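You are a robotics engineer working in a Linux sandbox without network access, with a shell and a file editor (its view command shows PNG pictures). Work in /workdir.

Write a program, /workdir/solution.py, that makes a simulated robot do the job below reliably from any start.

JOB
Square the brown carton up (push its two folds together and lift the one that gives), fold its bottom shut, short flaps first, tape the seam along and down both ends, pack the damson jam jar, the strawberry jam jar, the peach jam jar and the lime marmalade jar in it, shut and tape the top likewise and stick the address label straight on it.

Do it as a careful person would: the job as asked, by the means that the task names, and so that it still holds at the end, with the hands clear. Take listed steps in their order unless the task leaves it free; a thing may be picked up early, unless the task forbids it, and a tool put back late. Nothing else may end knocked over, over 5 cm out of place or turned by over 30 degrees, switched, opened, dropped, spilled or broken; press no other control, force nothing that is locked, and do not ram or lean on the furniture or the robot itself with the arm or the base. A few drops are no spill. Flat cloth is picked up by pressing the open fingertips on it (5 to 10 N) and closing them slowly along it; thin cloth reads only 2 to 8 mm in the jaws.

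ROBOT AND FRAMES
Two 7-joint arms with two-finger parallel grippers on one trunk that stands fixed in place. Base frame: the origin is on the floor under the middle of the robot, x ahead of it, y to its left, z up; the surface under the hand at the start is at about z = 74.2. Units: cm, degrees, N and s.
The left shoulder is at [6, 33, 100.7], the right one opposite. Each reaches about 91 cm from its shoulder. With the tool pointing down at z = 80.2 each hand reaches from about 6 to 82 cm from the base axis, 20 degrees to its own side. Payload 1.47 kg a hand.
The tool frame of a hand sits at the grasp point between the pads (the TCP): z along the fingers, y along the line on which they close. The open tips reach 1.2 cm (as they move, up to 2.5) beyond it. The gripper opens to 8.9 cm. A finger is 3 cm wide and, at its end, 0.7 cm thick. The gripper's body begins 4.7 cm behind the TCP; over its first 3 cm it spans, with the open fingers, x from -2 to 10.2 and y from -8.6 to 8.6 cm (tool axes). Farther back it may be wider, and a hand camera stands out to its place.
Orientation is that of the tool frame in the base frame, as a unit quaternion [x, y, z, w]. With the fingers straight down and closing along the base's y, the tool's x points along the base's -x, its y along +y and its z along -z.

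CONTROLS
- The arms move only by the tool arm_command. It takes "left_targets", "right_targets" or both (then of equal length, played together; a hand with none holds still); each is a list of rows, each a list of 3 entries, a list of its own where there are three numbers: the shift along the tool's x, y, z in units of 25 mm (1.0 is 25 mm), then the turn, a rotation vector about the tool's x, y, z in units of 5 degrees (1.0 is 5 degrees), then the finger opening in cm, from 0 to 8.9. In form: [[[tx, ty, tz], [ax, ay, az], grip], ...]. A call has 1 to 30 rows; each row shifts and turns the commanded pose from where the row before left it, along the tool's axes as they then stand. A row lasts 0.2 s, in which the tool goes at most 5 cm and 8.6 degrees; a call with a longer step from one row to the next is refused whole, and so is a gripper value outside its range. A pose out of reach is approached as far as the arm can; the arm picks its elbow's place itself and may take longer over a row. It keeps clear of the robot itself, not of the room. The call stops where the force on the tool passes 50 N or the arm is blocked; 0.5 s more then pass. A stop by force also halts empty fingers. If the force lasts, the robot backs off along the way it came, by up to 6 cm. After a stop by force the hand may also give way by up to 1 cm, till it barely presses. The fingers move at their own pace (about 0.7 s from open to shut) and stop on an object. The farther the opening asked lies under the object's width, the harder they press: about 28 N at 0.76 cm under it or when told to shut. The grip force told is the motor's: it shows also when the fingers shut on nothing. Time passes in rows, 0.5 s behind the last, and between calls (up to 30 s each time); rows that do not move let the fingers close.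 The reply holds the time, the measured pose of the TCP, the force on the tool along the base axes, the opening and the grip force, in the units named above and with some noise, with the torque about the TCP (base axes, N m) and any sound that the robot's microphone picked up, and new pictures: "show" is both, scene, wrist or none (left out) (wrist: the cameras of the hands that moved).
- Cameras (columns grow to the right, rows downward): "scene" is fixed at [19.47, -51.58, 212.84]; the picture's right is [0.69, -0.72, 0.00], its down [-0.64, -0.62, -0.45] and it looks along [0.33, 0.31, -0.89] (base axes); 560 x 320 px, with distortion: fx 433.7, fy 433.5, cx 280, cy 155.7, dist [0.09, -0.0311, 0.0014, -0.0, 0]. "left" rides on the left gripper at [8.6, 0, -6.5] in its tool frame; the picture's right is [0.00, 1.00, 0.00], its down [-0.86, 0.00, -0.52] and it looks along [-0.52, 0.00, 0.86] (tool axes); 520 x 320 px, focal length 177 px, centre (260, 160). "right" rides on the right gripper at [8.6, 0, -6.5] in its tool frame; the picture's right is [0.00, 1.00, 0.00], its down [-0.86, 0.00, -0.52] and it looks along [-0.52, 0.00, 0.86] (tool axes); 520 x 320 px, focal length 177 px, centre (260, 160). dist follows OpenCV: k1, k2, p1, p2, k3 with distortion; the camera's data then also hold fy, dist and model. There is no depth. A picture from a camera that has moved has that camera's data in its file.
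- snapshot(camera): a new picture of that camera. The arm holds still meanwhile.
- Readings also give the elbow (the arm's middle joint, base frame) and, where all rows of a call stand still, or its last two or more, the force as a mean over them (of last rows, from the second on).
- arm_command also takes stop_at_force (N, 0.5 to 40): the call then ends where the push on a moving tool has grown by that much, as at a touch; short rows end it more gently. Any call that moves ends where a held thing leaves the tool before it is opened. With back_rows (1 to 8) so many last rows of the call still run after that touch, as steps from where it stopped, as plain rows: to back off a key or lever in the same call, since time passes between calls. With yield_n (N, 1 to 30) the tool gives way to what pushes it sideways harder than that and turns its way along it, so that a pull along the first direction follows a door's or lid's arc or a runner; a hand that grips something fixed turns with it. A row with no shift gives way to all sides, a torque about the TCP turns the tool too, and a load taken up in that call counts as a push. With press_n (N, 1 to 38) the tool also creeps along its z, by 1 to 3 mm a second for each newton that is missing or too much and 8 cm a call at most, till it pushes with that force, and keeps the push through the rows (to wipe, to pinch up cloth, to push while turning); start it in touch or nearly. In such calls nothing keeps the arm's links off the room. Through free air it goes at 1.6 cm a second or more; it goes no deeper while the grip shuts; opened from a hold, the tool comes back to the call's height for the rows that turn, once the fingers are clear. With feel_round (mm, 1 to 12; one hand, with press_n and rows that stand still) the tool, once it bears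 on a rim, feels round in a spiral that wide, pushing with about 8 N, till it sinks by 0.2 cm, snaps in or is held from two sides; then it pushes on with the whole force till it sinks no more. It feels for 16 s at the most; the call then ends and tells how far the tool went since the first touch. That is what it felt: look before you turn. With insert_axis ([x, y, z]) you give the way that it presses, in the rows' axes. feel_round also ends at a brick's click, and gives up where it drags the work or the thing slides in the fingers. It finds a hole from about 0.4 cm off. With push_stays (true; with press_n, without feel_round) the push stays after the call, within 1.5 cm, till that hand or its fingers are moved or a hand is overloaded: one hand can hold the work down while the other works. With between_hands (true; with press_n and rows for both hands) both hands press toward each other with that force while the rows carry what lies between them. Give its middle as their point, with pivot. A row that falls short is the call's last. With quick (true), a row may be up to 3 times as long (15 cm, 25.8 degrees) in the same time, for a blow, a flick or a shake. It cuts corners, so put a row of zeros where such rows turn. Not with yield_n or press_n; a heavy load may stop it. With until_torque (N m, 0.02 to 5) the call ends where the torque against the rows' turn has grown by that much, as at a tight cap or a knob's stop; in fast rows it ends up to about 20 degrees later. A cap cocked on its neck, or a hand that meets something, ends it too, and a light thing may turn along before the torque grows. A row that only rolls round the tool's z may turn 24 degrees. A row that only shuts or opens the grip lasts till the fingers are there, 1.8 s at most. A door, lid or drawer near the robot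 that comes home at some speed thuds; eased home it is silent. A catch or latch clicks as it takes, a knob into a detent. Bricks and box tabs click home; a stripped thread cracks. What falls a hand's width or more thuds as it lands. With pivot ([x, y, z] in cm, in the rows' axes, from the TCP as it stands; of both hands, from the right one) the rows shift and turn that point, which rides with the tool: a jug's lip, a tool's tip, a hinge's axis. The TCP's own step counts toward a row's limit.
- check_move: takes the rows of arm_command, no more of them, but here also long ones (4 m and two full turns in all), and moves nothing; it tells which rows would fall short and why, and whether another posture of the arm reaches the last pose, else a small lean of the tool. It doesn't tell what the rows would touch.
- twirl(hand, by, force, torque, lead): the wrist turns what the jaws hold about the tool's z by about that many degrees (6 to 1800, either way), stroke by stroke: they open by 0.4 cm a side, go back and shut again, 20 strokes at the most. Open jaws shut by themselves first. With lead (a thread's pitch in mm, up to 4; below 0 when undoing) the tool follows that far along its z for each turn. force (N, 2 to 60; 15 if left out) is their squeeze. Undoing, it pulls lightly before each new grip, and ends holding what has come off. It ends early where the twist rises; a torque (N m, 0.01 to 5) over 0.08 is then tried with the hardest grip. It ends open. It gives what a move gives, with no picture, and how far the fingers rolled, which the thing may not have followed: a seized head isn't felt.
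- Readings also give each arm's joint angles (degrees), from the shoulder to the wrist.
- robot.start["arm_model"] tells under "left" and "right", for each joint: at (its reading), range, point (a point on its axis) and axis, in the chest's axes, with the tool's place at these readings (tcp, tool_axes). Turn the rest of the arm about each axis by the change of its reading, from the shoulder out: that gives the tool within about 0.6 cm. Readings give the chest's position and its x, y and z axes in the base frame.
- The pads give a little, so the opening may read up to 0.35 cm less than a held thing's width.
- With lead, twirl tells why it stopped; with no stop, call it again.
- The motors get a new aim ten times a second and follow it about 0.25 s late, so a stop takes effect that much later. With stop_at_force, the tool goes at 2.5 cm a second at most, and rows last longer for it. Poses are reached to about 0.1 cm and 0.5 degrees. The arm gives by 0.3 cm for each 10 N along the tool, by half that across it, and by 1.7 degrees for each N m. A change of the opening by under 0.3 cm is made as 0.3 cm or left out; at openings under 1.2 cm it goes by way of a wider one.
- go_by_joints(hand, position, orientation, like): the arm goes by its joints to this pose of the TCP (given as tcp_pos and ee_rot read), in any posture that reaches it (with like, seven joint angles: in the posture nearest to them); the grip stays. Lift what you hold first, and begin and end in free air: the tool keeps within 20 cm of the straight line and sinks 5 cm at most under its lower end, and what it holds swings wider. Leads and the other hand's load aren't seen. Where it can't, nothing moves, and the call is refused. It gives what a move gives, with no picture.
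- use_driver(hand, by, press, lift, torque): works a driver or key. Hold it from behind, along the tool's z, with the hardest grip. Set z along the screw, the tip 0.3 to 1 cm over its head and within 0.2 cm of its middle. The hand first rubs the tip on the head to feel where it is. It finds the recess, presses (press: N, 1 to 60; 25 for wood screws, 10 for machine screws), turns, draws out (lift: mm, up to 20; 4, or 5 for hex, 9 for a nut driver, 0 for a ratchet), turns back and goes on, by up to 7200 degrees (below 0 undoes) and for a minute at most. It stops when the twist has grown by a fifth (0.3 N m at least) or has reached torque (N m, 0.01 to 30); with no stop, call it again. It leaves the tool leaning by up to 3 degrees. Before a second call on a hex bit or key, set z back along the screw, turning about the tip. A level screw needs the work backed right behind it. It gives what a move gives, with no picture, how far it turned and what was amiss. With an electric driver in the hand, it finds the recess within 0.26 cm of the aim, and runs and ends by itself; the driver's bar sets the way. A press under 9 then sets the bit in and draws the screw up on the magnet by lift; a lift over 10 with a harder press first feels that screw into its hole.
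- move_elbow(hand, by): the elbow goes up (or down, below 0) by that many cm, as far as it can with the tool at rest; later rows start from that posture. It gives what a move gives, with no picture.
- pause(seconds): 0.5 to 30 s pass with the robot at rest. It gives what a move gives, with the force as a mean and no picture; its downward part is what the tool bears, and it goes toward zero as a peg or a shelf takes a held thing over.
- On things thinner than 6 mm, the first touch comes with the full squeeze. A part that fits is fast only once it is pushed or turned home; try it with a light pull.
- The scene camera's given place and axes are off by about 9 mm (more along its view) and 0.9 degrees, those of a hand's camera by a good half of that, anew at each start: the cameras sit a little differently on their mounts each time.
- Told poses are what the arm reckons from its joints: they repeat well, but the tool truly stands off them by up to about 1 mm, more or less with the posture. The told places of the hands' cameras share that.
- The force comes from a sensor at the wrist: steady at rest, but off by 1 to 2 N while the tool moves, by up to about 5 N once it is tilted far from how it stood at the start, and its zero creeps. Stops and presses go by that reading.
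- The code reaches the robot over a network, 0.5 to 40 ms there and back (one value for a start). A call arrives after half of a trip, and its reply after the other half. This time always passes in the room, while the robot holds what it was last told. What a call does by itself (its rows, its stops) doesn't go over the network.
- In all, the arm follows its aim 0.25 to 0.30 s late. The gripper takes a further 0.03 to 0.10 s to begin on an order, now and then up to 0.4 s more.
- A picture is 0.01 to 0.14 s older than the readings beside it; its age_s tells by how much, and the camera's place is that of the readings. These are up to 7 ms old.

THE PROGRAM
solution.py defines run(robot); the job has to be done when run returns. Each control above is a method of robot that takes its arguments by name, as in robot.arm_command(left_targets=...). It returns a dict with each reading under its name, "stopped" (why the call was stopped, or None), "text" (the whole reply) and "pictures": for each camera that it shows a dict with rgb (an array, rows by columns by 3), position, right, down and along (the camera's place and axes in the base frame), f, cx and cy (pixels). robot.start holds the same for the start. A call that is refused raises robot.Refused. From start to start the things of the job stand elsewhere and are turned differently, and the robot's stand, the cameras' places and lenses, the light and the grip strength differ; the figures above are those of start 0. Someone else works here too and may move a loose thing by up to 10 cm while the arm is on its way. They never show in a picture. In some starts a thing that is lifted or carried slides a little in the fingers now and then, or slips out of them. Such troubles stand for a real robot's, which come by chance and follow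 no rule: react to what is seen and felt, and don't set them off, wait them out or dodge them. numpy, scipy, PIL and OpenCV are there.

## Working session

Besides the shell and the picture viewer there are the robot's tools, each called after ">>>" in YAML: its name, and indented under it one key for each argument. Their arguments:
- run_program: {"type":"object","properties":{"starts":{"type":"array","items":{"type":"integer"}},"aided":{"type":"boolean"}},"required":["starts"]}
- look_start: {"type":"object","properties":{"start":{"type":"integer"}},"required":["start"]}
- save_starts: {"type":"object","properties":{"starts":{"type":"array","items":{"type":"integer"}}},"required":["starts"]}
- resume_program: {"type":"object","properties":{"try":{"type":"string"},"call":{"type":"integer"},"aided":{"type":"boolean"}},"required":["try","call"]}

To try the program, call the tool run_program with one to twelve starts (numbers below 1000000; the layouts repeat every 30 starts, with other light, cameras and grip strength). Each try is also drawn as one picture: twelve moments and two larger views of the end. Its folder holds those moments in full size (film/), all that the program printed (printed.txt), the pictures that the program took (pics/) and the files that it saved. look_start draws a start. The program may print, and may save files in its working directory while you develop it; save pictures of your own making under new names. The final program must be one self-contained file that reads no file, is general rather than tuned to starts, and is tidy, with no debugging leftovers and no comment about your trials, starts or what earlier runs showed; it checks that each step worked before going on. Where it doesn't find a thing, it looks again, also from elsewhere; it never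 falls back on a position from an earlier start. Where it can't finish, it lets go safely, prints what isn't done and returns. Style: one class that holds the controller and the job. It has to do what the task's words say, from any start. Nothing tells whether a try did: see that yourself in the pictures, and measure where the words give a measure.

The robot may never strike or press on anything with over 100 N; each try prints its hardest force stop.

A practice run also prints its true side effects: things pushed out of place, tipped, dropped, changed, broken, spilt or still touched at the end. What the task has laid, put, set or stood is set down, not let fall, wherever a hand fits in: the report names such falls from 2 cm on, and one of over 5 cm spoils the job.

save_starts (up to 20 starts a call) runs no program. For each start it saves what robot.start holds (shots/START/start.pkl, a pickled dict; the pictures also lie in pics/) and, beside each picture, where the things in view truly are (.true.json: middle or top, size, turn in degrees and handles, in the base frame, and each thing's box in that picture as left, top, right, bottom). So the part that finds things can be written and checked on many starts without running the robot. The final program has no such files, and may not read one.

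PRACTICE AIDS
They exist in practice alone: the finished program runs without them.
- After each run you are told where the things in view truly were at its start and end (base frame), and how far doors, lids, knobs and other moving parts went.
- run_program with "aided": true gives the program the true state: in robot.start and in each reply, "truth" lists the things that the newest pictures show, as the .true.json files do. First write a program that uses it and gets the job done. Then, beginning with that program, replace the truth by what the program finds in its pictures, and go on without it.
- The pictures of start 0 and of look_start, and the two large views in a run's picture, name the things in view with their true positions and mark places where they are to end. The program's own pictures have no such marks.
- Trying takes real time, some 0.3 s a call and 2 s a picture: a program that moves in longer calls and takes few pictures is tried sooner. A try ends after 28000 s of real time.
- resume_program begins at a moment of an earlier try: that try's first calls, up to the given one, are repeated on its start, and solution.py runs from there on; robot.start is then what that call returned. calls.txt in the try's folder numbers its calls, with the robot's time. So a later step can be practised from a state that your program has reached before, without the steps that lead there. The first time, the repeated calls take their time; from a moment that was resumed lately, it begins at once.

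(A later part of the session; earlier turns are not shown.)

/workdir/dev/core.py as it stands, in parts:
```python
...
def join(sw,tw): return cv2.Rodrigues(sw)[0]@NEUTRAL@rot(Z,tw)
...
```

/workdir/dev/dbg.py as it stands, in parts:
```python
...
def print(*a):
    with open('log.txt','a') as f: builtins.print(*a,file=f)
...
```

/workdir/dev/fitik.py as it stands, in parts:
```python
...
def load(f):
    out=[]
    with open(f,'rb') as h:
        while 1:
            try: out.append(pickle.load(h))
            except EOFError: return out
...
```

```bash
cd /workdir && cat dev/p3_box.py
```

```text
    # ---------------------------------------------------------------- places

    def at(self, s, t, h):
        return self.middle + s * self.u + t * self.v + h * Z

    def set_carton(self, place, u, state):
        self.middle = np.array([place[0], place[1], MAT_TOP + MIDDLE_HEIGHT[state]])
        self.u, self.v, self.stance = u, np.cross(Z, u), state

    def turning_place(self):
        """Where both hands reach the carton's ends all through a turn."""
        return np.array([np.clip(57, self.mat[0] - 7, self.mat[0] + 1), min(self.mat[1] + 7, -13), 0])

    def working_place(self):
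        """Place and direction of the carton that suit the left hand's hold and the right hand's pass with the gun."""
        x = np.clip(60, self.mat[0] - 6.5, self.mat[0] + 4)
        place = np.array([x, np.clip(-21, self.mat[1] - 4, self.mat[1] + 7), 0])
        return place, heading(bearing(place - SHOULDER['right']) - 53)

    # ---------------------------------------------------------------- squaring up and turning

    def lay_out(self):
        """Slide the flat carton, under two fingertips, to where both hands can get at its folds."""
        goal = np.array([np.clip(57, self.mat[0] - 7, self.mat[0] - 1), self.mat[1] - 3.7, self.middle[2]])
        for _ in range(4):
            if np.linalg.norm(self.middle - goal) < 1.3 and abs(bearing(self.v)) < 3:
                return
            touch = by_tips(self.at(0, 0, 0), leaning(X, 0, self.v), 7)
            self.move(right=[moved(touch, 12 * Z), moved(touch, 2 * Z)])
            self.move(right=moved(touch, -Z), stop_at_force=4)
            self.move(right=(np.r_[goal[:2], self.pose('right')[0][2]], DOWN), step=1, turn=3, press_n=6)
            self.shift('right', 6 * Z)
            self.mark('dragged')
            self.set_carton(goal, -Y, 'flat')
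            self.find_carton()
        self.need(np.linalg.norm(self.middle - goal) < 3, 'the flat carton would not slide into place')

    def square_up(self):
        """Push the folds together, lift the right one, and fold the walls over till they stay square."""
        u, v = self.u, self.v

        back = np.interp(np.linalg.norm((self.middle - SHOULDER['left'])[:2]), [76, 90], [0, 25])

        def left_axes(tilt):
            return turned(u, back * np.interp(tilt, [8, 40], [1, 0.6])) @ leaning(-u, tilt, v)

        def squeeze(force, rows, lift=0.0):
            self.move(left=(None,), right=(self.pose('right')[0] + lift * Z,), rows=rows, press_n=force,
                      between_hands=True)
            return np.linalg.norm(self.tips('left') - self.tips('right'))

        start = {hand: by_tips(self.at(-SIDE[hand] * (FLAT_HALF_LENGTH + 1.7), 0, 0.9), axes)
                 for hand, axes in (('left', left_axes(8)), ('right', leaning(-u, 3, v)))}
        self.move(**{hand: [moved(pose, 14 * Z), pose] for hand, pose in start.items()})
        for hand in HANDS:
            self.shift(hand, -3 * Z, stop_at_force=3)
            self.shift(hand, 0.1 * Z)
        self.mark('floor')
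        squeeze(12, 8)
        flat = squeeze(12, 4, lift=1)
        self.mark('flat')
        squeeze(22, 5)
        for force, lift in ((22, 3), (28, 0), (33, 0), (38, 0), (38, 1)):
            gave = squeeze(force, 8, lift) < flat - 0.3
            self.mark('lifted')
            if gave:
                break
        self.need(gave, 'no fold of the carton gave')
        squeeze(7, 8)
        self.mark('eased')
        stop = self.tips('left')
        hinge = stop + (2 * HALF_LENGTH + 0.9) * u
        hinge[2] = MAT_TOP + CARD
        first = np.degrees(np.arcsin((self.tips('right')[2] + 0.75 - hinge[2]) / (2 * HALF_WIDTH)))

        def slide(angle):
            return u * np.interp(angle, [25, 70], [0, 7])

        def on_fold(angle, off=0.0):
            axes = leaning(u, np.interp(angle, [20, 60, 85, 135], [-3, 10, 5, -30]), v)
            fold = hinge + slide(angle) + (2 * HALF_WIDTH + off) * (cos(angle) * u + sin(angle) * Z)
            return by_tips(fold + 0.95 * axes[:, 1] + np.interp(angle, [20, 50], [0.75, 1.4]) * axes[:, 2], axes)

        angles = np.linspace(first, 86, 13)[1:]
        self.move(left=[by_tips(stop + slide(a), left_axes(np.interp(a, [35, 85], [8, 40]))) for a in angles],
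                  right=[on_fold(a) for a in angles])
        self.mark('arc')
        self.move(left=[(self.pose('left')[0] - 3 * u + 14 * Z,), (self.pose('left')[0] - 14 * u + 24 * Z,)])
        self.move(right=[on_fold(a) for a in np.linspace(90, 131, 11)], on=True)
        self.mark('over')
        self.call('pause', seconds=8)
        way = [on_fold(*step) for step in ((126, 0.6), (122, 1), (118, 1.4), (114, 1.8), (110, 2.4), (106, 3.2))]
        self.move(right=way + [moved(way[-1], 3 * u + 10 * Z)], on=True)
        self.mark('released')
        self.set_carton(hinge + slide(90) - (HALF_LENGTH + 1.5) * u, u, 'lying')
        self.find_carton()

    def turn_carton(self, hold, state, carry):
        """Take the carton between the hands and turn it a quarter, its near side going up.

        `hold` is the (t, h) of the points on its ends, and `carry` how high they are carried.
        """
        def clamp(point, u, roll, gap):
            v = np.cross(Z, u)
            out, poses = cos(roll) * Z + sin(roll) * v, {}
            for hand in HANDS:
                axes = tool_axes(SIDE[hand] * cos(40) * u - sin(40) * out, cos(roll) * v - sin(roll) * Z)
                pad = 0.7 * axes[:, 1] * np.sign(axes[:, 1] @ out)
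                poses[hand] = by_tips(point - SIDE[hand] * gap * u - pad, axes)
            return poses

        def both(poses, **options):
            return self.move(**{hand: [pose[hand] for pose in poses] for hand in HANDS}, **options)

        point, u, half = self.at(0, *hold), self.u, HALF_LENGTH + CARD
        both([clamp(point + 14 * Z, u, -70, half + 4), clamp(point, u, -70, half + 2.5)])
        both([clamp(point, u, -70, half + 0.3)], step=0.6)
        self.move(left=(None,), right=(None,), rows=8, press_n=10, between_hands=True)
        self.mark('clamped')
        slack = [self.pose(hand)[0] - pose[0] for hand, pose in clamp(point, u, -70, half).items()]
        point, half = point + (slack[0] + slack[1]) / 2, half + (slack[1] - slack[0]) @ u / 2
        self.set_carton(self.turning_place(), -Y, state)
        end = self.at(0, hold[1], -hold[0])
        way = [clamp(np.r_[(point + (end - point) * f)[:2], MAT_TOP + carry], unit(u + (self.u - u) * f), 90 * f - 70, half)
               for f in np.linspace(0, 1, 13)]
        both(way, step=2, press_n=10, between_hands=True)
        self.mark('turned')
        both([clamp(end + 0.3 * Z, self.u, 20, half)], step=2, press_n=10, between_hands=True)
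        both([clamp(end - 0.4 * Z, self.u, 20, half)], step=0.3)
        self.mark('down')
        both([clamp(end, self.u, 20, half + 3)], step=0.8)
        both([clamp(end + 16 * Z - 5 * X, self.u, 0, half + 4)])
        for hand in HANDS:
            self.rest(hand)

    def swivel(self):
        """Drag the open carton by its near long flap to the working place."""
        place, u = self.working_place()
        start, first = self.middle, self.u

        def on_flap(f, lift, opening):
            along = unit(first + (u - first) * f)
            middle = np.r_[(start + (place - start) * f)[:2], start[2]]
            tips = middle - (HALF_WIDTH + CARD / 2) * np.cross(Z, along) + (7.6 + lift) * Z
            return by_tips(tips, leaning(X, 0, along))[:2] + (opening,)

        self.move(right=[on_flap(0, 9, 4), on_flap(0, 0, 4)])
        self.grip('right', 0)
        self.mark('pinched')
        self.move(right=[on_flap(f, 0, 0) for f in np.linspace(0, 1, 9)], step=1.5, turn=5)
        self.grip('right', 4)
        self.shift('right', 9 * Z)
        self.set_carton(place, u, self.stance)
        self.find_carton()

    def swivel_shut(self):
        """Drag the shut carton to the turning place, each hand pressing on one end of its lid."""
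        start, first, place = self.middle, self.u, self.turning_place()

        def on_lid(hand, f, height):
            u = unit(first + (-Y - first) * f)
            middle = np.r_[(start + (place - start) * f)[:2], start[2]]
            v = np.cross(Z, u)
            axes = leaning(-u, 40, v) if hand == 'left' else leaning(-v, 25, v)
            return by_tips(middle - SIDE[hand] * 7 * u + (LID + height) * Z, axes)

        self.move(**{hand: [on_lid(hand, 0, 12), on_lid(hand, 0, 1.6)] for hand in HANDS}, hold=2)
        height = {}
        for hand in HANDS:
            self.need(self.bear(hand, -6 * Z, self.force(hand)), 'a hand missed the lid of the carton')
            height[hand] = self.aim[hand][0][2] - on_lid(hand, 0, 0)[0][2]
        self.mark('on lid')
        self.move(**{hand: [on_lid(hand, f, height[hand]) for f in np.linspace(0, 1, 9)] for hand in HANDS},
                  step=1.2, turn=4, on=True)
        self.mark('swivelled')
        self.move(**{hand: on_lid(hand, 1, 10) for hand in HANDS})
        self.rest('left')
        self.set_carton(place, -Y, self.stance)

    # ---------------------------------------------------------------- flaps

    @staticmethod
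    def against_flap(hinge, out, axes, angle, radius):
        """Shut fingers on a flap that stands `angle` from upright, to fold it away from the side `out`."""
        along, face = cos(angle) * Z - sin(angle) * out, cos(angle) * out + sin(angle) * Z
        flat = np.degrees(np.arctan2(-axes[2, 2], -axes[:, 2] @ out))
        radius = min(5.6, radius + 1.5 * (1 - cos(angle - flat)) * np.sign(flat - angle))
        return by_tips(hinge + radius * along + face * (CARD + 1.5 * abs(face @ axes[:, 0]) + 0.7 * abs(face @ axes[:, 1])),
                       axes)

    def pinching_flap(self, side, angle, opening, back=0.0):
        """The left hand on the left end of the far (1) or near (-1) long flap."""
        out = side * self.v
        along, face = cos(angle) * Z - sin(angle) * out, cos(angle) * out + sin(angle) * Z
        axes = tool_axes(sin(60) * self.u - cos(60) * along, along)
        tips = self.at(-7, side * HALF_WIDTH, LONG_HINGE) + CARD / 2 * face + 4.9 * along
        return by_tips(tips - back * axes[:, 2], axes)[:2] + (opening,)

    def fold_short_flaps(self, over):
        """Fold both short flaps in at once, and so far that they stay low when let go."""
        u = self.u
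        back = np.interp(np.linalg.norm((self.middle - SHOULDER['right'])[:2]), [55, 61, 66], [5, 16, 24])
        axes = {'left': leaning(-u, 40, u), 'right': leaning(-self.v, back, u)}

        def way(hand, angles):
            hinge = self.at(-SIDE[hand] * HALF_LENGTH, 5 * sin(back) * (hand == 'right'), SHORT_HINGE)
            return [self.against_flap(hinge, -SIDE[hand] * u, axes[hand], angle, 4.6) for angle in angles]

        self.move(**{hand: [moved(way(hand, [-18])[0], 5.5 * Z)] + way(hand, [-18]) for hand in HANDS})
        self.mark('short ready')
        self.move(**{hand: way(hand, np.linspace(0, over, 9)) for hand in HANDS}, step=1.2)
        self.mark('short over')
        self.call('pause', seconds=20)
        self.move(**{hand: way(hand, over - np.arange(15, 61, 15)) for hand in HANDS}, step=1.5, on=True)
        self.move(left=(self.pose('left')[0] + 10 * Z - 8 * u + 6 * self.v,), right=(self.pose('right')[0] + 6 * Z,))
        self.mark('short released')

    def fold_long_flaps(self, splay):
        """Fold the long flaps over the short ones; the left hand ends holding all four down."""
        u, v = self.u, self.v

        def on_short_flaps(height, opening):
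            return by_tips(self.at(0, -2.4, LONG_HINGE + height), leaning(u, 0, -v), opening)

        def on_near_flap(s, angle):
            return self.against_flap(self.at(s, -HALF_WIDTH, LONG_HINGE), -v, leaning(-v, 25, -v), angle, 4.9)

        def on_long_flaps(angle):
            axes = leaning(-u, 50, Z)
            t, h = HALF_WIDTH - 5.2 * sin(angle) + CARD * cos(angle), LONG_HINGE + 5.2 * cos(angle) + CARD * sin(angle)
            return by_tips(self.at(-6, 0, h) + 1.5 * axes[:, 0], axes, min(8.9, 2 * t))

        ready = self.pinching_flap(1, -splay, 4, back=7)
        self.move(left=[moved(ready, 5 * Z), ready], right=[on_short_flaps(10, 8.9), on_short_flaps(4.5, 8.9)])
        self.move(right=[on_short_flaps(3, 8.9), on_short_flaps(1.5, 8.2), on_short_flaps(-0.4, 7.6)], step=1)
        self.mark('shorts held')
        self.move(left=self.pinching_flap(1, -splay, 4), step=2)
        self.grip('left', 0)
        self.mark('pinched')
        self.move(left=[self.pinching_flap(1, angle, 0) for angle in np.linspace(-splay, 56, 9)[1:]], turn=5)
        self.mark('far flap')
        self.move(right=on_short_flaps(2, 7.6), step=1)
        ready = on_near_flap(-2, -20 - splay)
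        self.move(right=[on_short_flaps(10, 7.6), moved(ready, 8 * Z), ready])
        self.mark('near ready')
        self.move(right=[on_near_flap(-2, angle) for angle in np.arange(75, -splay - 1, -15)[::-1]], step=1.2)
        self.mark('near flap')
        self.move(right=[on_near_flap(-2, angle) for angle in (60, 45, 25)]
                  + [on_near_flap(4.5, angle) for angle in (25, 45, 60, 75, 90, 96)], step=1.5, on=True)
        self.mark('near held')
        self.move(left=[self.pinching_flap(1, angle, 0) for angle in (48, 40, 30)], turn=5, on=True)
        self.grip('left', 2.5)
        self.move(left=self.pinching_flap(1, 30, 2.5, back=6), step=2)
        self.move(left=[moved(on_long_flaps(20), 4 * Z), on_long_flaps(20)])
        free = self.force('left')
        self.mark('over')
        self.move(left=[on_long_flaps(angle) for angle in (30, 45, 60, 75, 90, 93)], step=0.6, hold=2)
        self.mark('hold')
        self.shift('right', 12 * Z - 10 * v)
        self.bear('left', -18 * Z, free)
        self.mark('shut')

    def splay_long_flaps(self):
        """Bend the long flaps outward to make room for the gripper."""
        def on_far_flap(angle):
            hinge = self.at(1, HALF_WIDTH + CARD, LONG_HINGE)
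            return self.against_flap(hinge, -self.v, leaning(-self.v, 25, self.v), angle, 4.9)

        ready = self.pinching_flap(-1, 0, 4, back=7)
        self.move(left=[moved(ready, 5 * Z), ready], right=[moved(on_far_flap(-18), 9 * Z), on_far_flap(-18)])
        self.move(left=self.pinching_flap(-1, 0, 4), step=2)
        self.grip('left', 0)
        self.mark('splay pinched')
        angles = np.linspace(0, 75, 7)
        self.move(left=[self.pinching_flap(-1, -a, 0) for a in angles], right=[on_far_flap(a) for a in angles],
                  step=1.2, turn=5)
        self.mark('splayed')
        self.call('pause', seconds=3)
        angles = (60, 45, 30)
        self.move(left=[self.pinching_flap(-1, -a, 0) for a in angles], right=[on_far_flap(a - 5) for a in angles],
                  step=1.5, turn=5, on=True)
        self.grip('left', 3)
        self.move(left=[self.pinching_flap(-1, -30, 3, back=7), moved(self.pinching_flap(-1, -30, 3, back=7), 12 * Z)],
                  right=(self.pose('right')[0] + 10 * Z - 2 * self.v,))
        self.rest('left')
        self.splay = 30
        self.find_carton()
```

```bash
cd /workdir && cat dev/p4_tape.py dev/p5_jars.py dev/p6_run.py
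```

```text
    # ---------------------------------------------------------------- taping

    def holding_gun(self, s, h, tilt):
        """The right hand's pose with the roller at s along the seam, h above the lid, and the handle tilted ahead."""
        axes = tool_axes(self.v, sin(tilt) * self.u - cos(tilt) * Z) @ self.gun_axes.T
        return self.at(s, 0, LID + h) - axes @ self.roller, axes, 0.0

    def on_gun(self, lift, opening):
        middle, yaw = self.gun
        return middle + turned(Z, yaw) @ GUN_GRIP + lift * Z, turned(Z, yaw) @ DOWN @ turned(Y, GUN_LEAN), opening

    def over_gun(self):
        """The gun hanging nose down above its place."""
        return self.on_gun(22, 0)[0] - 2 * X, leaning(-X, 10, X), 0.0

    def take_gun(self):
        self.rest('right')
        self.find_gun()
        self.go('right', self.over_gun(), ELBOW_OUT['right'])
        for _ in range(4):
            self.move(right=self.on_gun(8, 6.5))
            before, self.gun = self.gun, self.fit_gun(self.view('right')) or self.gun
            if np.linalg.norm(self.gun[0] - before[0]) < 1.5:
                break
        self.move(right=self.on_gun(4.5, 6.5))
        self.need(self.move(right=self.on_gun(0, 6.5), stop_at_force=12), 'the fingers came down on the tape gun')
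        self.mark('at gun')
        self.need(1.7 < self.grip('right', 0) < 2.8, 'the fingers missed the handle of the tape gun')
        self.held, self.gun_home = ('right', 'tape gun'), self.gun_home or self.gun
        self.move(right=[self.on_gun(5, 0), self.over_gun()])
        self.mark('gun level')

    def put_gun_back(self):
        self.gun = self.gun_home
        self.go('right', self.over_gun(), ELBOW_OUT['right'])
        self.move(right=[self.on_gun(7, 0), self.on_gun(2.5, 0)])
        self.held = None
        self.move(right=self.on_gun(0, 0), step=0.7, hold=2)
        self.mark('gun down')
        self.grip('right', 6.5)
        self.move(right=[self.on_gun(7, 6.5), self.over_gun()[:2]])
        self.rest('right')

    def roller_place(self):
        position, axes = self.pose('right')
        place = position + axes @ self.roller - self.at(0, 0, LID)
        return np.array([place @ self.u, place[2]])

    def roll_to(self, place, tilt, side, force, free):
        """Roll the gun to a place (s, h), pressed on card that faces at the angle `side` from u.

        Gives the card's push on the roller, along u and upward.
        """
        face = cos(side) * self.u + sin(side) * Z
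        pose = self.holding_gun(*place, tilt)
        across = np.cross(self.v, pose[1] @ self.roller)
        give = ARM_GIVE * face + WRIST_GIVE * across * (across @ face)
        self.move(right=moved(pose, -force * give), step=0.5, turn=3, hold=1, on=True)
        push = self.force('right') - free
        self.mark('roll %.1f %.1f %d %d' % (*place, tilt, side) + ' f=%.1f,%.1f' % (push @ self.u, push[2]))
        return np.array([push @ self.u, push[2]])

    def roll_along(self, side, stations, force, free):
        """Roll over a flat face of the carton through stations (s or h, tilt)."""
        face = np.array([cos(side), sin(side)])
        for station, tilt in stations:
            for _ in range(5):
                place = np.where(abs(face) > 0.5, self.roller_place(), station)
                bears = self.roll_to(place, tilt, side, force, free) @ face > 0.45 * force
                if bears:
                    break
            self.need(bears, 'the roller does not bear on the carton')

    def roll_round(self, corner, first, tilts, free):
        """Roll round the edge where the roller's ways along two faces meet, from the face at the angle `first`.

        The push is light and the way widens when it grows, or the roller would lodge in the step under the lid.
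        """
        centre, radius = corner - EDGE_RADIUS * np.sign(corner), EDGE_RADIUS
        for side, tilt in zip(np.linspace(first, first + 90, 6), np.linspace(*tilts, 6)):
            for _ in range(5):
                push = np.linalg.norm(self.roll_to(centre + radius * heading(side)[:2], tilt, side, 3, free))
                if push < 6:
                    break
                radius += 0.2

    def anchoring(self):
        """The left fingertips on the lid beside the gun's way, as near the carton's middle as they reach."""
        axes = tool_axes(0.73 * self.u - 0.46 * self.v - 0.5 * Z, self.v + 0.55 * Z)
        poses = [by_tips(self.at(s, 5.8, LID + 0.9), axes) for s in range(0, -7, -1)]
        return next((pose for pose in poses if reach_left_over('left', pose) > 2.5), poses[-1])

    def raise_elbow(self):
        if self.reading['right_elbow'][2] < 126:
            self.call('move_elbow', hand='right', by=20)

    def tape_seam(self):
        """Roll the tape up the right end, along the seam and down the left end, and cut it there."""
        u, v, gun = self.u, self.v, self.holding_gun
        wall = HALF_LENGTH + CARD + ROLLER_RADIUS
        self.need(self.find_gun_in_hand(), 'the tape gun hangs askew in the fingers')
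        aside = gun(wall + 8, 12, 35), ELBOW_UP[:6] + [100]
        self.go('right', *aside)
        self.move(right=gun(wall + 3, 4, 3), turn=6)
        self.need(self.find_gun_in_hand(), 'the tape gun hangs askew in the fingers')
        self.move(right=[gun(wall + 2, -6, 3), gun(wall + 1.3, -6, 3)], step=2, hold=2)
        free = self.force('right')
        self.roll_along(0, [(h, 3) for h in (-6, -6, -4.5, -3, -1.5)], 6, free)
        middle = self.roller_place()[0] - wall
        self.roll_round(np.array([middle + wall, ROLLER_RADIUS + 0.2]), 0, (3, 18), free)
        self.roll_along(90, [(s, 18) for s in (9.3, 8, 6.3, 4.4, 2.5)], 9, free)
        self.mark('half way')
        anchor = self.anchoring()
        self.move(left=[(self.pose('left')[0] + 2.5 * Z - 1.5 * u,), moved(anchor, 3 * Z - 5 * u), moved(anchor, 1.2 * Z)],
                  step=3, hold=2)
        self.bear('left', -22 * Z, self.force('left'))
        self.mark('anchored')
        self.roll_along(90, [(middle + s, 24 - 2.8 * s) for s in (0, -2, -4, -6, -7.5, -8.8)], 8, free)
        self.raise_elbow()
        self.roll_round(np.array([middle - wall, self.roller_place()[1]]), 90, (48, 54), free)
        self.raise_elbow()
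        self.roll_along(180, [(h, 54) for h in (-0.9, -2.4, -3.9, -5.4, -6.8)], 6, free)
        self.mark('down near wall')
        self.raise_elbow()
        self.sounds = ''
        for tilt in (48, 44, 41, 38, 35):
            if 'snap' not in self.sounds:
                self.roll_along(180, [(-6.8, tilt)], 5, free)
        self.move(right=[gun(middle - wall - 3, -6.8, 42)], step=1, hold=2, on=True)
        self.mark('cut')
        self.move(left=[moved(anchor, 4 * Z), moved(anchor, 10 * Z - 9 * u + 8 * v)])
        self.move(right=[gun(-wall - 3, 4, 42), gun(-wall, 12, 42)])
        self.go('right', *aside)
        self.rest('left')


    # ---------------------------------------------------------------- jars

    def room_for(self, pose, name):
        """How far a hand at this pose stays from the other jars, the label's feeder, the carton and the leaflets."""
        def gap(middle, half, yaw=0):
            beyond = abs((points - middle) @ turned(Z, yaw)) - half
            return (np.linalg.norm(np.maximum(beyond, 0), axis=1) + np.minimum(beyond.max(1), 0)).min()

        solids = placed(hand_shape(pose[2]), *pose[:2])
        points = np.vstack(solids + [(solid + np.roll(solid, step, 0)) / 2 for solid in solids for step in (1, 2, 4)])
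        gaps = [gap(self.at(0, 0, 3.5), [11, 11.5, 8.5], bearing(self.u)), gap(self.mat + [33, 0, 10], [15, 80, 10])]
        if self.label:
            gaps.append(gap(self.label[0] + 1.4 * heading(self.label[1]) - 4 * Z, [7.3, 6, 4.2], self.label[1]))
        for other, place in self.jars.items():
            if other != name:
                apart = np.linalg.norm((points - place)[:, :2], axis=1) - JAR_RADIUS
                gaps.append(np.maximum(apart, points[:, 2] - place[2] - JAR_HEIGHT / 2).min())
        return min(gaps)

    def jar_grasp(self, hand, name, place, tilts):
        """The roomiest pose in reach from which a hand grips a jar by its top: (merit, pose, tilt); or None."""
        found, ahead = [], bearing(place - SHOULDER[hand])
        for tilt, turn in itertools.product(tilts, range(-90, 91, 15)):
            pose = place + (JAR_HEIGHT / 2 - 0.6) * Z, leaning(-heading(ahead + turn), tilt, heading(ahead + turn)), 7.2
            if min(reach_left_over(hand, pose), reach_left_over(hand, moved(pose, 12 * Z))) > 2.5:
                room = self.room_for(pose, name)
                if room > -0.8:
                    found.append((min(room, 2.5) - abs(turn) / 100 - tilt / 60, pose, tilt))
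        return max(found, key=lambda one: one[0], default=None)

    def find_jar(self, name):
        """Look over the jars' side of the table, from one place after another, till this jar is seen."""
        self.jars.pop(name, None)
        for hand, ahead, left in (('left', -6, 34), ('left', 4, 42), ('right', -6, 8), ('right', -4, -22)):
            self.note_jars(self.look(hand, self.mat + [ahead, left, 0], [-8, 0, 38]))
            self.rest(hand)
            if name in self.jars:
                return
        self.need(False, f'the {name} is not to be seen standing on the table')

    def take_jar(self, hand, name, tilts):
        """Grip a jar and lift it over the others. Gives the hand's tilt; or None if the jar is out of its reach."""
        for _ in range(5):
            grasp = self.jar_grasp(hand, name, self.jars[name], tilts)
            if grasp is None:
                return None
            pose = grasp[1]
            self.move(**{hand: [(np.r_[self.pose(hand)[0][:2], max(100, self.pose(hand)[0][2])],),
                                self.raised(hand, pose), moved(pose, 9 * Z)]})
            view = self.view(hand)
            before, place = self.jars[name], self.fit_jar(view, name)
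            self.need(place is not None, f'the {name} is not where it was')
            self.note_jars(view)
            if np.linalg.norm(place - before) < 1.5:
                break
        pose = moved(pose, place - before)
        self.move(**{hand: moved(pose, 4 * Z)})
        self.need(self.move(**{hand: pose}, stop_at_force=6), f'the fingers came down on the {name}')
        self.need(4 < self.grip(hand, 0) < 5.5, f'the fingers missed the {name}')
        self.mark('jar gripped')
        self.held = hand, name
        self.shift(hand, 9.5 * Z, step=3)
        return grasp[2]

    @staticmethod
    def raised(hand, pose):
        """A pose lifted above the carton's flaps, and drawn toward the shoulder as far as the arm's length asks."""
        pose = (np.r_[pose[0][:2], 99], *pose[1:])
        while reach_left_over(hand, pose) < 2.5:
            pose = moved(pose, unit((SHOULDER[hand] - pose[0]) * [1, 1, 0]))
        return pose

    def set_jar_down(self, hand, pose, way_in):
        """Lower the jar along a direction till it stands, let it go, and draw the hand out the same way."""
        self.move(**{hand: (pose[0] - 1.6 * way_in, pose[1])}, step=2)
        self.held = None
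        landed = not self.move(**{hand: (pose[0] + 2 * way_in, pose[1])}, stop_at_force=4)
        self.mark('jar down')
        self.need(landed and self.opening(hand) > 4, 'a jar was not set down')
        self.grip(hand, self.opening(hand) + 1.2)
        self.shift(hand, -9 * way_in, step=2)

    def hand_on(self, name, tilt):
        """Let the left hand stand a jar where the right one reaches it."""
        held_at = self.take_jar('left', name, (0, 20, 35))
        self.need(held_at is not None, f'neither hand reaches the {name}')
        found = []
        for x, y in itertools.product(range(-12, 4, 3), range(13, 42, 3)):
            place = self.mat + [x, y, JAR_HEIGHT / 2]
            if all(np.linalg.norm(place - there) > 7.5 for other, there in self.jars.items() if other != name):
                put = self.jar_grasp('left', name, place, [held_at])
                take = put and self.jar_grasp('right', name, place, [tilt])
                if take:
                    found.append((min(put[0], take[0]) + 0.02 * x - 2 * (abs(y - MAT_HALF_SIZE[1]) < 2.6), put[1], place))
        _, pose, self.jars[name] = max(found, key=lambda one: one[0])
        self.move(left=(pose[0] + 9.5 * Z, pose[1]), step=3.5, turn=6)
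        self.set_jar_down('left', pose, -Z)
        self.shift('left', 8 * Z - 5 * X + 5 * Y)
        self.rest('left')

    def pack_jar(self, name, s, t, tilt):
        """Stand a jar at its place in the carton. The hand leans inward so that its links pass the short flap."""
        if name not in self.jars:
            self.find_jar(name)
        if self.take_jar('right', name, [tilt]) is None:
            self.rest('right')
            self.hand_on(name, tilt)
            self.need(self.take_jar('right', name, [tilt]) is not None, f'the right hand does not reach the {name}')
        lean = turned(self.v, -12 * np.sign(s))
        pose = self.at(s, t, JAR_HEIGHT - 0.4 - SHORT_HINGE), lean @ leaning(-self.v, tilt, self.v)
        way_in = -lean @ Z
        self.move(right=[self.raised('right', self.pose('right')), (pose[0] - 18.5 * way_in, pose[1])], step=3.5, turn=6)
        self.mark('over carton')
        self.set_jar_down('right', pose, way_in)
        self.shift('right', 9 * Z)
        del self.jars[name]
        self.packed.append(name)

    # ---------------------------------------------------------------- the job

    def shut_and_tape(self, over):
        self.fold_short_flaps(over)
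        self.fold_long_flaps(self.splay)
        self.top_shut, self.bottom_shut, self.splay = self.bottom_shut, True, 0
        self.find_carton(beside_left=True)
        self.take_gun()
        self.tape_seam()
        self.put_gun_back()

    def turn_over(self):
        self.find_carton()
        self.swivel_shut()
        self.find_carton()
        self.turn_carton((0, 0), 'lying', 15)
        self.find_carton()
        self.turn_carton((-2.5, 0), 'upright', 12)
        self.find_carton()

    def pack_jars(self):
        for name, slot in zip(JARS, JAR_SLOTS):
            self.pack_jar(name, *slot)
```

```bash
cd /workdir && cat dev/truth.py dev/x1.py dev/dry.py dev/dryjob.py dev/b.sh dev/r.sh dev/l.sh dev/m.sh
```

```text
import builtins, pickle
np.set_printoptions(precision=2,suppress=True,linewidth=200)
def log(*a):
    with open('log.txt','a') as f: builtins.print(*a,file=f)
def r1(v): return '['+','.join('%.1f'%x for x in v)+']'
class Dev(CartonPacker):
    ncall=0; verbose=True; shots=0
    def call(s,name,**kw):
        with open('states.pkl','ab') as f: pickle.dump((s.ncall,{k:v for k,v in s.__dict__.items() if k not in('robot','reading','overview','peek','heard')}),f)
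        s.ncall+=1; before={h:(s.reading[h+'_joint angles'],s.aim[h]) for h in HANDS}; r=super().call(name,**kw)
        with open('calls.pkl','ab') as f: pickle.dump(dict(n=s.ncall,name=name,kw=kw,before=before,after={k:v for k,v in r.items() if k not in('pictures','truth')}),f)
        if (r['stopped'] and 'as was asked' not in r['stopped']) or 'out of reach' in r['text']:
            log('  !!',s.ncall,(r['stopped'] or '')[:110],[l[:210] for l in r['text'].split('\n') if 'out of reach' in l],[[int(x) for x in s.reading[h+'_joint angles']] for h in HANDS])
            if s.strict and ('passed its limit' in (r['stopped'] or '') or 'blocked' in (r['stopped'] or '')): s.need(False,'hard stop')
        snd=[l for l in r['text'].split('\n') if 'ound' in l or 'heard' in l or 'microphone' in l]
        s.heard=s.heard+[l.replace('heard: ','') for l in snd]
        return r
    def T(s):
        T=s.reading.get('truth',[]); T=T['things'] if isinstance(T,dict) else T
        return {t['name'].replace('brown carton ',''):t for t in T}
    def mark(s,tag,*values):
        if values: return log(s.ncall,tag,*[np.round(v,2) if v is not None else v for v in values])
        B=np.array([s.u,s.v,Z]); out=[s.ncall,tag]
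        if tag.startswith('roll'):
            p,R=s.pose('right'); a,A,_=s.aim['right']; o=s.at(0,0,LID)
            return log(*out,'at',r1((B@(p+R@s.roller-o))[::2]),'aim',r1((B@(a+A@s.roller-o))[::2]),'F'+r1(B@s.force('right')),'LF'+r1(B@s.force('left')),*s.noises())
        for h in HANDS:
            out+=[h[0].upper()+r1(B@(s.tips(h)-s.middle)),'F'+r1(B@s.force(h)),'w%.1f'%s.opening(h),str([int(x) for x in s.reading[h+'_joint angles']]).replace(' ','')]
        if s.roller is not None and s.opening('right')>1.5 and s.aim['right'][2]==0:
            p,R=s.pose('right'); out+=['roller'+r1(B@(p+R@s.roller-s.at(0,0,LID)))]
        if tag in('flat','lifted'): out+=['span %.2f'%np.linalg.norm(s.tips('left')-s.tips('right'))]
        log(*out,*s.noises())
        if s.verbose and tag in s.peek: s.state()
    heard=[]
    def noises(s): h,s.heard=s.heard,[]; return h
    peek=(); strict=True
    def state(s,cam='scene'):
        s.call('snapshot',camera=cam); T=s.T(); B=np.array([s.u,s.v,Z])
        nm=lambda n:''.join(w[:2] if w in('back','bottom') else w[0] for w in n.split() if w!='flap')
        log('     ',' '.join(f"{nm(n)}={t['now']}" for n,t in T.items() if 'now' in t),'|',*[nm(n)+r1(B@(np.array(t['centre'])-s.middle)) for n,t in T.items() if n.endswith(('wall','carton')) or ' jar' in n and np.linalg.norm(np.array(t['centre'])-s.middle)<12],T.get('inside',{}).get('yaw'))
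    def view(s,hand,picture=None):
        v=super().view(hand,picture)
        pickle.dump(dict(view={**v,'rgb':(v['rgb']*255).astype(np.uint8),'hsv':None},white=s.white[hand],truth=s.T(),hand=hand,pose=s.pose(hand),box=(s.middle,s.u,s.stance,s.splay),mat=s.mat),open('k%03d_%s.pkl'%(s.ncall,hand),'wb')); return v
    def fit_carton(s,view):
        r=super().fit_carton(view); T=s.T()
        if r is not None and 'left wall' in T and 'right wall' in T and s.stance!='flat':
            l,q=np.array(T['left wall']['centre']),np.array(T['right wall']['centre']); log('      true',r1((l+q)/2),'%.1f'%((bearing(q-l)+180)%180-180),'wall',T['left wall'].get('now'))
        return r

def resumed(robot):
    import base64; b=Dev(robot); b.__dict__.update(pickle.loads(base64.b64decode(STATE))); return b
def guarded(b,job):
    try: job()
    except Trouble as e: log('GAVE UP',repr(e))
    b.state()
def run(robot):
    b=Dev(robot); b.peek=('lifted','released','down','short released','shut','cut')
    def job():
        b.survey(); b.set_carton(b.mat,-Y,'flat'); b.find_carton(); b.lay_out(); b.square_up(); b.turn_carton((0,1.4),'on flaps',15.8); b.find_carton(); b.swivel('on flaps')
        b.shut_and_tape(118,0); b.rest('right')
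        b.look('left',b.at(-10,0,3),-16*b.u+10*Z,-b.u); b.rest('left'); b.look('right',b.at(10,0,3),16*b.u+12*Z,b.u);  b.look('right',b.at(0,0,5),22*Z,-b.v)
    guarded(b,job)
"""Kinematic dry run: dry.py [starts...]; prints reach, joint and clearance trouble per step."""
import glob,sys,pickle,json,os
src=''.join(open(f).read() for f in sorted(glob.glob('/workdir/dev/p[0-9]_*.py'))); exec(src); exec(open('/workdir/dev/kin.py').read())
np.set_printoptions(precision=1,suppress=True,linewidth=200)
def grid(xs,ys,zs): return np.array(np.meshgrid(xs,ys,zs)).reshape(3,-1).T
def hand_points(w):
    r=finger_reach(w); L=5+3.6*w/8.9
    return np.vstack([grid([-1.5,1.5],[-w/2-.7,w/2+.7],[r]),grid([-1.5,1.5],[-w/2-1.2,w/2+1.2],[r-3]),grid([-1.8,1.8],[-L,L],[-4.3,-6]),grid([-2.3,2.3],[-5.2,0,5.2],[-4.7]),
      grid([-3.75,3.75],[-4,0,4],[-9,-14]),grid([7,10.2],[-4.5,0,4.5],[-5.5,-9]),grid([-6],[-2,2],[-9,-12])])
def box_sd(P,c,half,yaw=0):
    q=np.abs((P-c)@turned(Z,yaw))-half; return np.linalg.norm(np.maximum(q,0),axis=1)+np.minimum(q.max(1),0)
def cyl_sd(P,c,r,h):
    q=np.c_[np.linalg.norm((P-c)[:,:2],axis=1)-r,np.abs(P[:,2]-c[2])-h]; return np.linalg.norm(np.maximum(q,0),axis=1)+np.minimum(q.max(1),0)
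class Fake:
    class Refused(Exception): pass
    def __init__(s,k):
        s.k=k; s.start=pickle.load(open(f'/workdir/shots/{k}/start.pkl','rb')); s.T={}
        for f in glob.glob(f'/workdir/shots/{k}/pics/*.true.json'): s.T.update({t['name']:t for t in json.load(open(f))['things']})
        s.arm={h:Arm(s.start['arm_model'][h],np.array(s.start['chest position']),np.array(s.start['chest axes'])) for h in HANDS}
        s.q={h:s.arm[h].q0.copy() for h in HANDS}; s.cmd={h:s.arm[h].fk(s.q[h])[:2] for h in HANDS}; s.w={h:8.88 for h in HANDS}; s.worst={}; s.calls=0; s.time=0
        s.jars={n:np.array(s.T[n]['centre']) for n in JARS if n in s.T}; s.mat=None; s.gun=None
    def note(s,key,v):
        if v<s.worst.get(key,1e9): s.worst[key]=v
    def cloud(s,h):
        p,R,P,A=s.arm[h].fk(s.q[h]); H=p+hand_points(s.w[h])@R.T
        links=np.vstack([np.linspace(P[1],P[3],6),np.linspace(P[3],P[4],8),np.linspace(P[4],P[6],3),np.linspace(P[6],p-14*R[:,2],3)])
        if h=='right' and s.gun is not None and s.w[h]==0:
            G=np.vstack([[[9.3+5.35*cos(a),-2.7+5.35*sin(a),z] for a in range(0,360,30) for z in (-2.6,0,3.2)],grid([19.3],[2.1,4.5],[-2.6,3.2]),grid([-10,-6],[-1,1],[-1.2,1.8])]); H=np.vstack([H,p+G@(R@s.gun).T])
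        return np.vstack([H,links]),np.r_[np.zeros(len(H)),np.full(len(links),4.8)]
    def check(s,hands):
        C={h:s.cloud(h) for h in HANDS}
        for h in hands:
            p,R=s.cmd[h]; a=h[0].upper(); P,r=C[h]; q=np.degrees(s.q[h]); lo,hi=np.degrees(s.arm[h].lo),np.degrees(s.arm[h].hi)
            s.note(a+' reach',reach_left_over(h,(p,R))-2); s.note(a+' near',np.linalg.norm(p-24.7*R[:,2]-SHOULDER[h])-21.5)
            for j in range(7): s.note(a+' J%d'%(j+1),min(q[j]-lo[j],hi[j]-q[j])/5-(5 if j in (0,2,4) else 2 if j==6 else 1))
            s.note(a+' torso',(box_sd(P,np.array([-18,0,100]),[8.5,9,60])-r).min()-3.5)
            if s.mat is None: continue
            on=P[:,0]>s.mat[0]-18-r
            if on.any(): s.note(a+' table',(P[on,2]-r[on]).min()-74+0.7)
            for n,c in s.jars.items(): s.note(a+' '+n.split()[0],(cyl_sd(P,c,2.5,3.1)-r).min()-1.0)
            l=s.T.get('address label')
            if l: s.note(a+' feeder',(box_sd(P,np.array(l['centre'])+[1,0,-3.7],[6.7,5.5,3.8])-r).min()-1.0)
            s.note(a+' board',(((P-s.mat-[18,0,0])@[-0.73,0,0.68])-r).min()-1); s.note(a+' stand',(box_sd(P,s.mat+[33,45,8],[15,25,10])-r).min()-1)
        D=np.linalg.norm(C['left'][0][:,None]-C['right'][0][None],axis=2)-C['left'][1][:,None]-C['right'][1][None]; s.note('arms',D.min()-1.5)
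        if os.environ.get('PAIR') and D.min()<1.5: i,j=np.unravel_index(D.argmin(),D.shape); print(i,len(D),j,D.shape[1],C['left'][0][i],C['right'][0][j],D.min())
    def reply(s):
        r=dict(stopped=None,text='',pictures={}); s.calls+=1
        for h in HANDS:
            r.update({h+'_tcp_pos':s.cmd[h][0],h+'_ee_rot':Rotation.from_matrix(s.cmd[h][1]).as_quat(),h+'_gripper_width':s.w[h],h+'_contact_force':np.zeros(3),h+'_torque':np.zeros(3),h+'_joint angles':np.degrees(s.q[h]),h+'_elbow':s.arm[h].fk(s.q[h])[2][3]})
        return r
    def arm_command(s,**kw):
        T={h:kw[h+'_targets'] for h in HANDS if h+'_targets' in kw}; n=len(next(iter(T.values()))); s.time+=0.2*n+0.5
        for i in range(n):
            for h in T:
                t,a,w=T[h][i]; p,R=s.cmd[h]; assert np.linalg.norm(t)<=2.0001 and (np.linalg.norm(a)*5<=8.6 or np.hypot(a[0],a[1])<1e-6),(t,a); assert 0<=w<=8.9
                s.cmd[h]=p+R@np.array(t)*2.5,R@cv2.Rodrigues(np.radians(np.array(a)*5))[0]; s.w[h]=w
                if h=='right' and w>0: s.gun=None
                s.q[h],e=s.arm[h].ik(*s.cmd[h],s.q[h],iters=12,center=0.15); s.note(h[0].upper()+' ik',(0.02-e)*30)
            if i%2 or i==n-1: s.check(T)
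        return s.reply()
    def go_by_joints(s,hand,position,orientation,like):
        s.cmd[hand]=np.array(position),Rotation.from_quat(orientation).as_matrix(); A=s.arm[hand]; q,e=A.ik(*s.cmd[hand],np.radians(like))
        for k in range(15):
            p,R,P,X_=A.fk(q); n=np.linalg.svd(np.vstack([np.cross(X_,p-P).T/30,X_.T]))[2][-1]; q,e=A.ik(*s.cmd[hand],q+0.5*n*(n@(np.radians(like)-q)))
        q0=s.q[hand]
        for f in np.linspace(0,1,9)[1:]: s.q[hand]=q0+(q-q0)*f; s.check([hand]); P,r=s.cloud(hand); s.note(hand[0].upper()+' go box',(box_sd(P,s.b.middle,[10.4,7.4,5],bearing(s.b.u))-r).min()-3)
        s.time+=3; return s.reply()
    def move_elbow(s,hand,by):
        A=s.arm[hand]
        for k in range(60):
            p,R,P,X_=A.fk(s.q[hand]); n=np.linalg.svd(np.vstack([np.cross(X_,p-P).T/30,X_.T]))[2][-1]; dz=A.fk(s.q[hand]+0.02*n)[2][3,2]-P[3,2]
            if abs(dz)<0.01: break
            s.q[hand]=A.ik(*s.cmd[hand],s.q[hand]+0.05*n*np.sign(dz))[0]
        return s.reply()
    def pause(s,seconds): s.time+=seconds; return s.reply()
    def check_move(s,**kw): return dict(text='')
class Dry(CartonPacker):
    out=None; full=False
    def need(s,c,t): pass
    def check_hold(s): pass
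    def bear(s,*a,**k): return True
    def roll_along(s,side,st,f,free): s.move(right=[s.holding_gun(*{0:(11.6,a),90:(a,1.2),180:(-11.6,a)}[side],t) for a,t in st],step=2)
    def roll_round(s,c,first,t,free): s.move(right=s.holding_gun(*{0:(10.4,1.2),90:(-11.6,0)}[first],t[1]))
    def mark(s,tag,*values):
        if values: return
        bad={k:v for k,v in s.robot.worst.items() if v<0}; s.robot.worst={}
        if bad or s.full: s.out.append((tag,bad,[[int(x) for x in s.reading[h+'_joint angles']] for h in HANDS]))
    def view(s,hand,picture=None): s.mark('view '+s.stance); return None
    def calibrated(s,views): return views
    def fit_mat(s,view): s.robot.mat=np.r_[MATS[s.robot.k],MAT_TOP]; return s.robot.mat
    def fit_carton(s,view):
        if s.stance=='flat' and not s.seen:
            t=s.robot.T['brown carton inside']; u=heading(t['yaw']); s.seen=True; return np.r_[(np.array(t['top'])+4*np.cross(Z,u)+7*u)[:2],t['yaw'],0,0]
        return np.r_[s.middle[:2],bearing(s.u),0,0]
    seen=False
    def fit_gun(s,view): return np.array([s.mat[0]+1.5,s.mat[1]-33,GUN_HEIGHT]),6
    def fit_jar(s,view,name,foot=TABLE_TOP): return s.robot.jars.get(name)
    def fit_label(s,view,height): l=s.robot.T['address label']; return np.array(l['centre']),l['yaw']+90
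    def find_gun_in_hand(s): s.gun_axes=turned(Y,-46.7); s.roller=s.gun_axes@[19.4,3.3,0.1]; s.robot.gun=s.gun_axes; return True
MATS=pickle.load(open('/workdir/dev/mats.pkl','rb'))
exec(open(os.environ.get('JOB','/workdir/dev/dryjob.py')).read())
if __name__=='__main__':
    from multiprocessing import Pool
    ks=[int(a) for a in sys.argv[1:]] or range(30)
    def safe(b):
        try: job(b)
        except Exception as e:
            import traceback; print('\nFAIL',b.robot.k,repr(e)[:80],[f.name for f in traceback.extract_tb(e.__traceback__)][2:],b.packed,b.jars,b.label,b.middle)
    def one(k):
        b=Dry(Fake(k)); b.robot.b=b; b.out=[]; b.full=bool(os.environ.get('FULL')); safe(b); b.mark('end'); return k,b.mat,b.out,b.robot.calls,b.robot.time
    res=Pool(2).map(one,ks)
    if len(ks)<=2:
        for k,m,out,n,t in res:
            print(k,m,n,'calls %.0f s'%t)
            for tag,bad,q in out: print('  ',tag,{a:round(float(v),1) for a,v in bad.items()},str(q).replace(' ',''))
    else:
        S={}
        for k,m,out,n,t in res:
            for tag,bad,q in out:
                for a,v in bad.items(): S.setdefault((tag,a),{}); S[tag,a][k]=min(v,S[tag,a].get(k,0))
        for (tag,a),d in S.items(): print(tag,'|',a,'| n=%d'%len(d),' '.join('%d:%.1f'%x for x in sorted(d.items(),key=lambda x:x[1])[:5]))
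def job(b):
    b.survey(); b.bottom_shut=True; b.set_carton(*b.working_place(),'on flaps'); b.mark('survey'); b.turn_over(); b.swivel(); b.splay_long_flaps()
    ho=b.hand_on
    def hand_on(n,t): ho(n,t); b.robot.jars[n]=b.jars[n]; b.staged+=1
    b.hand_on=hand_on; b.staged=0; tj=b.take_jar
    def take_jar(h,n,t):
        b.mark('before '+h); c=b.robot.jars.pop(n); fj=b.fit_jar; b.fit_jar=lambda v,m,foot=0: c if m==n else fj(v,m); r=tj(h,n,t); b.fit_jar=fj
        if r is None: b.robot.jars[n]=c
        return r
    b.take_jar=take_jar
    b.pack_jars(); b.mark('end'); print(b.robot.k,'staged',b.staged,end='; ')
#!/bin/bash
cd /workdir; cat dev/p[0-9]_*.py dev/truth.py "$@" > solution.py; python3 -m py_compile solution.py
#!/bin/bash
# r.sh try call xN.py : build for resume_program with the packer's state after that call
cd /workdir; python3 - "$1" "$2" > /tmp/state.py <<'P'
import pickle,sys,base64
f=open(f'/workdir/runs/{sys.argv[1]}/states.pkl','rb')
while True:
    n,d=pickle.load(f)
    if n==int(sys.argv[2]): break
print('STATE=%r'%base64.b64encode(pickle.dumps(d)))
P
dev/b.sh /tmp/state.py $3
#!/bin/bash
cd /workdir; for R in $(ls -d runs/* | tail -${1:-1}); do echo $R; cut -c1-${2:-260} $R/log.txt; cat $R/printed.txt | tail -5; done
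#!/bin/bash
# montage of the last run's pictures: m.sh cols scale glob...
cd /workdir; R=$(ls -d runs/* | tail -1); c=$1; s=$2; shift 2; F=""
for g in "$@"; do F="$F $(ls $R/pics/$g 2>/dev/null)"; done; rm -f v/a.png; python3 dev/mont.py v/a.png $c $s $F
```

View /workdir/start0/pics/000_scene.png

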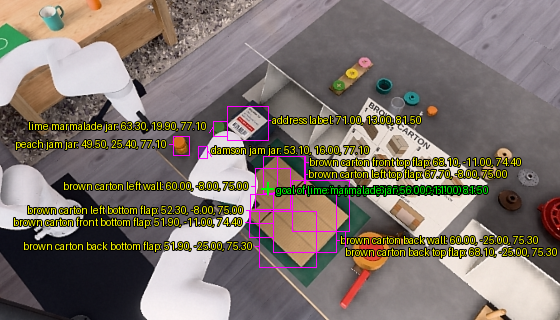

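```bash
cd /workdir && cat dev/ed.py dev/kv.py && python3 - <<'E'
import pickle,json,glob,numpy as np
M=pickle.load(open('dev/mats.pkl','rb'))
for k in range(30):
    T={}
    for f in glob.glob(f'shots/{k}/pics/*.true.json'): T.update({t['name']:t for t in json.load(open(f))['things']})
    m=np.array(M[k])
    s=' '.join('%s(%.0f,%.0f)'%(n[:3],*(np.array(T[n]['centre'][:2])-m)) for n in T if 'jar' in n or 'label' in n)
    print(k,np.round(m),s)
E
nproc
```

```text
def sub(f,old,new):
    f='/workdir/dev/'+f; s=open(f).read(); assert s.count(old)==1,(f,s.count(old),old); open(f,'w').write(s.replace(old,new))
def between(f,first,last,new):
    """replace from the text `first` up to (not including) the text `last` (None: end)"""
    f='/workdir/dev/'+f; s=open(f).read(); a=s.index(first); b=len(s) if last is None else s.index(last,a+1); open(f,'w').write(s[:a]+new+s[b:])
# offline helpers for saved views
import glob,pickle,sys
exec(''.join(open(f).read() for f in sorted(glob.glob('/workdir/dev/p[0-9]_*.py'))))
from PIL import Image
np.set_printoptions(precision=2,suppress=True,linewidth=200)
def kload(f):
    d=pickle.load(open(f,'rb')); v=d['view']; v['rgb']=v['rgb'].astype(np.float32)/255; v['hsv']=cv2.cvtColor(v['rgb']*d['white'],cv2.COLOR_RGB2HSV); return v,d
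def overlay(v,shapes=(),mask=None):
    im=(v['rgb']*255).astype(np.uint8).copy()
    if mask is not None: im[mask]=(0.5*im[mask]+np.array([127,0,127])).astype(np.uint8)
    for sh in shapes:
        m=(drawn(v,sh)>0.5).astype(np.uint8); cs,_=cv2.findContours(m,cv2.RETR_LIST,cv2.CHAIN_APPROX_NONE); cv2.drawContours(im,cs,-1,(0,0,255),1)
    return im
def sheet(ims,cols,out='/workdir/v/a.png',scale=1):
    h=max(i.shape[0] for i in ims); w=max(i.shape[1] for i in ims); rows=-(-len(ims)//cols); S=np.zeros((rows*h,cols*w,3),np.uint8)
    for k,i in enumerate(ims): S[k//cols*h:k//cols*h+i.shape[0],k%cols*w:k%cols*w+i.shape[1]]=i
    if scale!=1: S=cv2.resize(S,None,fx=scale,fy=scale,interpolation=cv2.INTER_AREA if scale<1 else cv2.INTER_LINEAR)
    Image.fromarray(S).save(out)
class Off(CartonPacker):
    def __init__(s,d=None):
        if d: s.mat=d['mat']; s.middle,s.u,s.stance,s.splay=d['box']; s.v=np.cross(Z,s.u); s.jars={}; s.packed=[]
    def mark(s,tag,*v): print('  ',tag,*[np.round(x,2) if x is not None else x for x in v])
0 [ 61. -18.] dam(-8,34) str(-14,24) pea(-12,43) lim(2,38) add(10,31)
1 [ 56. -23.] dam(-14,38) str(-5,44) pea(-13,29) lim(1,28) add(10,31) lab(12,31)
2 [ 66. -23.] dam(-10,34) str(-8,25) pea(-3,44) lim(-1,25) add(10,31)
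3 [ 56. -23.] dam(-11,33) str(0,29) pea(1,42) lim(-9,44) add(12,30) lab(15,30)
4 [ 61. -18.] dam(-7,41) str(-9,32) pea(0,28) lim(6,42) add(10,31) lab(12,31)
5 [ 56. -28.] dam(-8,32) str(-15,27) pea(0,30) lim(-8,45) add(10,31) lab(12,31)
6 [ 61. -13.] dam(-12,43) str(-2,44) pea(-12,24) lim(-2,26) add(10,31)
7 [ 66. -23.] dam(-2,41) str(-9,30) pea(1,34) lim(1,26) add(10,31)
8 [ 61. -28.] dam(-13,44) str(-8,32) pea(12,41) lim(-3,44) add(8,30) lab(11,30)
9 [ 61. -33.] dam(-13,42) str(-8,30) pea(-4,44) lim(1,33) add(10,31)
10 [ 66. -13.] dam(-12,33) str(-2,36) pea(-2,27) lim(6,42) add(9,31)
11 [ 61. -28.] dam(-2,28) str(-1,45) pea(10,46) lim(-2,36) add(10,31) lab(13,31)
12 [ 66. -18.] dam(-12,43) str(-10,24) pea(0,44) lim(-8,33) add(8,31)
13 [ 71. -23.] dam(-9,36) str(-11,25) pea(11,43) lim(-2,29) add(9,30)
14 [ 56. -18.] dam(-7,38) str(2,44) pea(-10,29) lim(-1,29) add(10,31) lab(12,31)
15 [ 66. -33.] dam(-2,45) str(-15,38) pea(-14,30) lim(-6,34) add(8,31)
16 [ 66. -23.] dam(-13,39) str(-13,27) pea(-1,41) lim(-3,28) add(9,31) lab(12,31)
17 [ 61. -28.] dam(-3,31) str(-12,32) pea(-7,42) lim(8,44) add(10,31)
18 [ 61. -28.] dam(-8,30) str(-0,22) pea(-8,22) lim(-1,39) add(10,32)
19 [ 76. -18.] dam(-11,39) str(-11,29) pea(-1,42) lim(-2,28) add(10,31)
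20 [ 71. -33.] dam(-12,38) str(-12,28) pea(-4,44) lim(-1,31) add(10,32)
21 [ 66. -18.] dam(-6,43) str(-13,30) pea(7,42) lim(-5,26) add(9,30)
22 [ 71. -23.] dam(-11,44) str(-11,31) pea(-0,44) lim(-3,27) add(10,31)
23 [ 61. -18.] dam(-9,38) str(-1,27) pea(-11,27) lim(3,42) add(10,31) lab(12,31)
24 [ 66. -13.] dam(-12,42) str(-15,23) pea(-1,45) lim(-2,26) add(10,31)
25 [ 66. -13.] dam(-12,26) str(1,44) pea(-11,34) lim(-2,28) add(9,32) lab(12,32)
26 [ 66. -18.] dam(-13,41) str(0,35) pea(3,42) lim(-11,25) add(10,31)
27 [ 66. -13.] dam(1,44) str(-12,37) pea(0,30) lim(-8,29) add(10,31)
28 [ 71. -33.] dam(-11,27) str(-13,44) pea(-2,43) lim(-3,24) add(8,32) lab(11,32)
29 [ 56. -28.] dam(-7,35) str(-14,30) pea(8,45) lim(-5,26) add(9,32)
2
```

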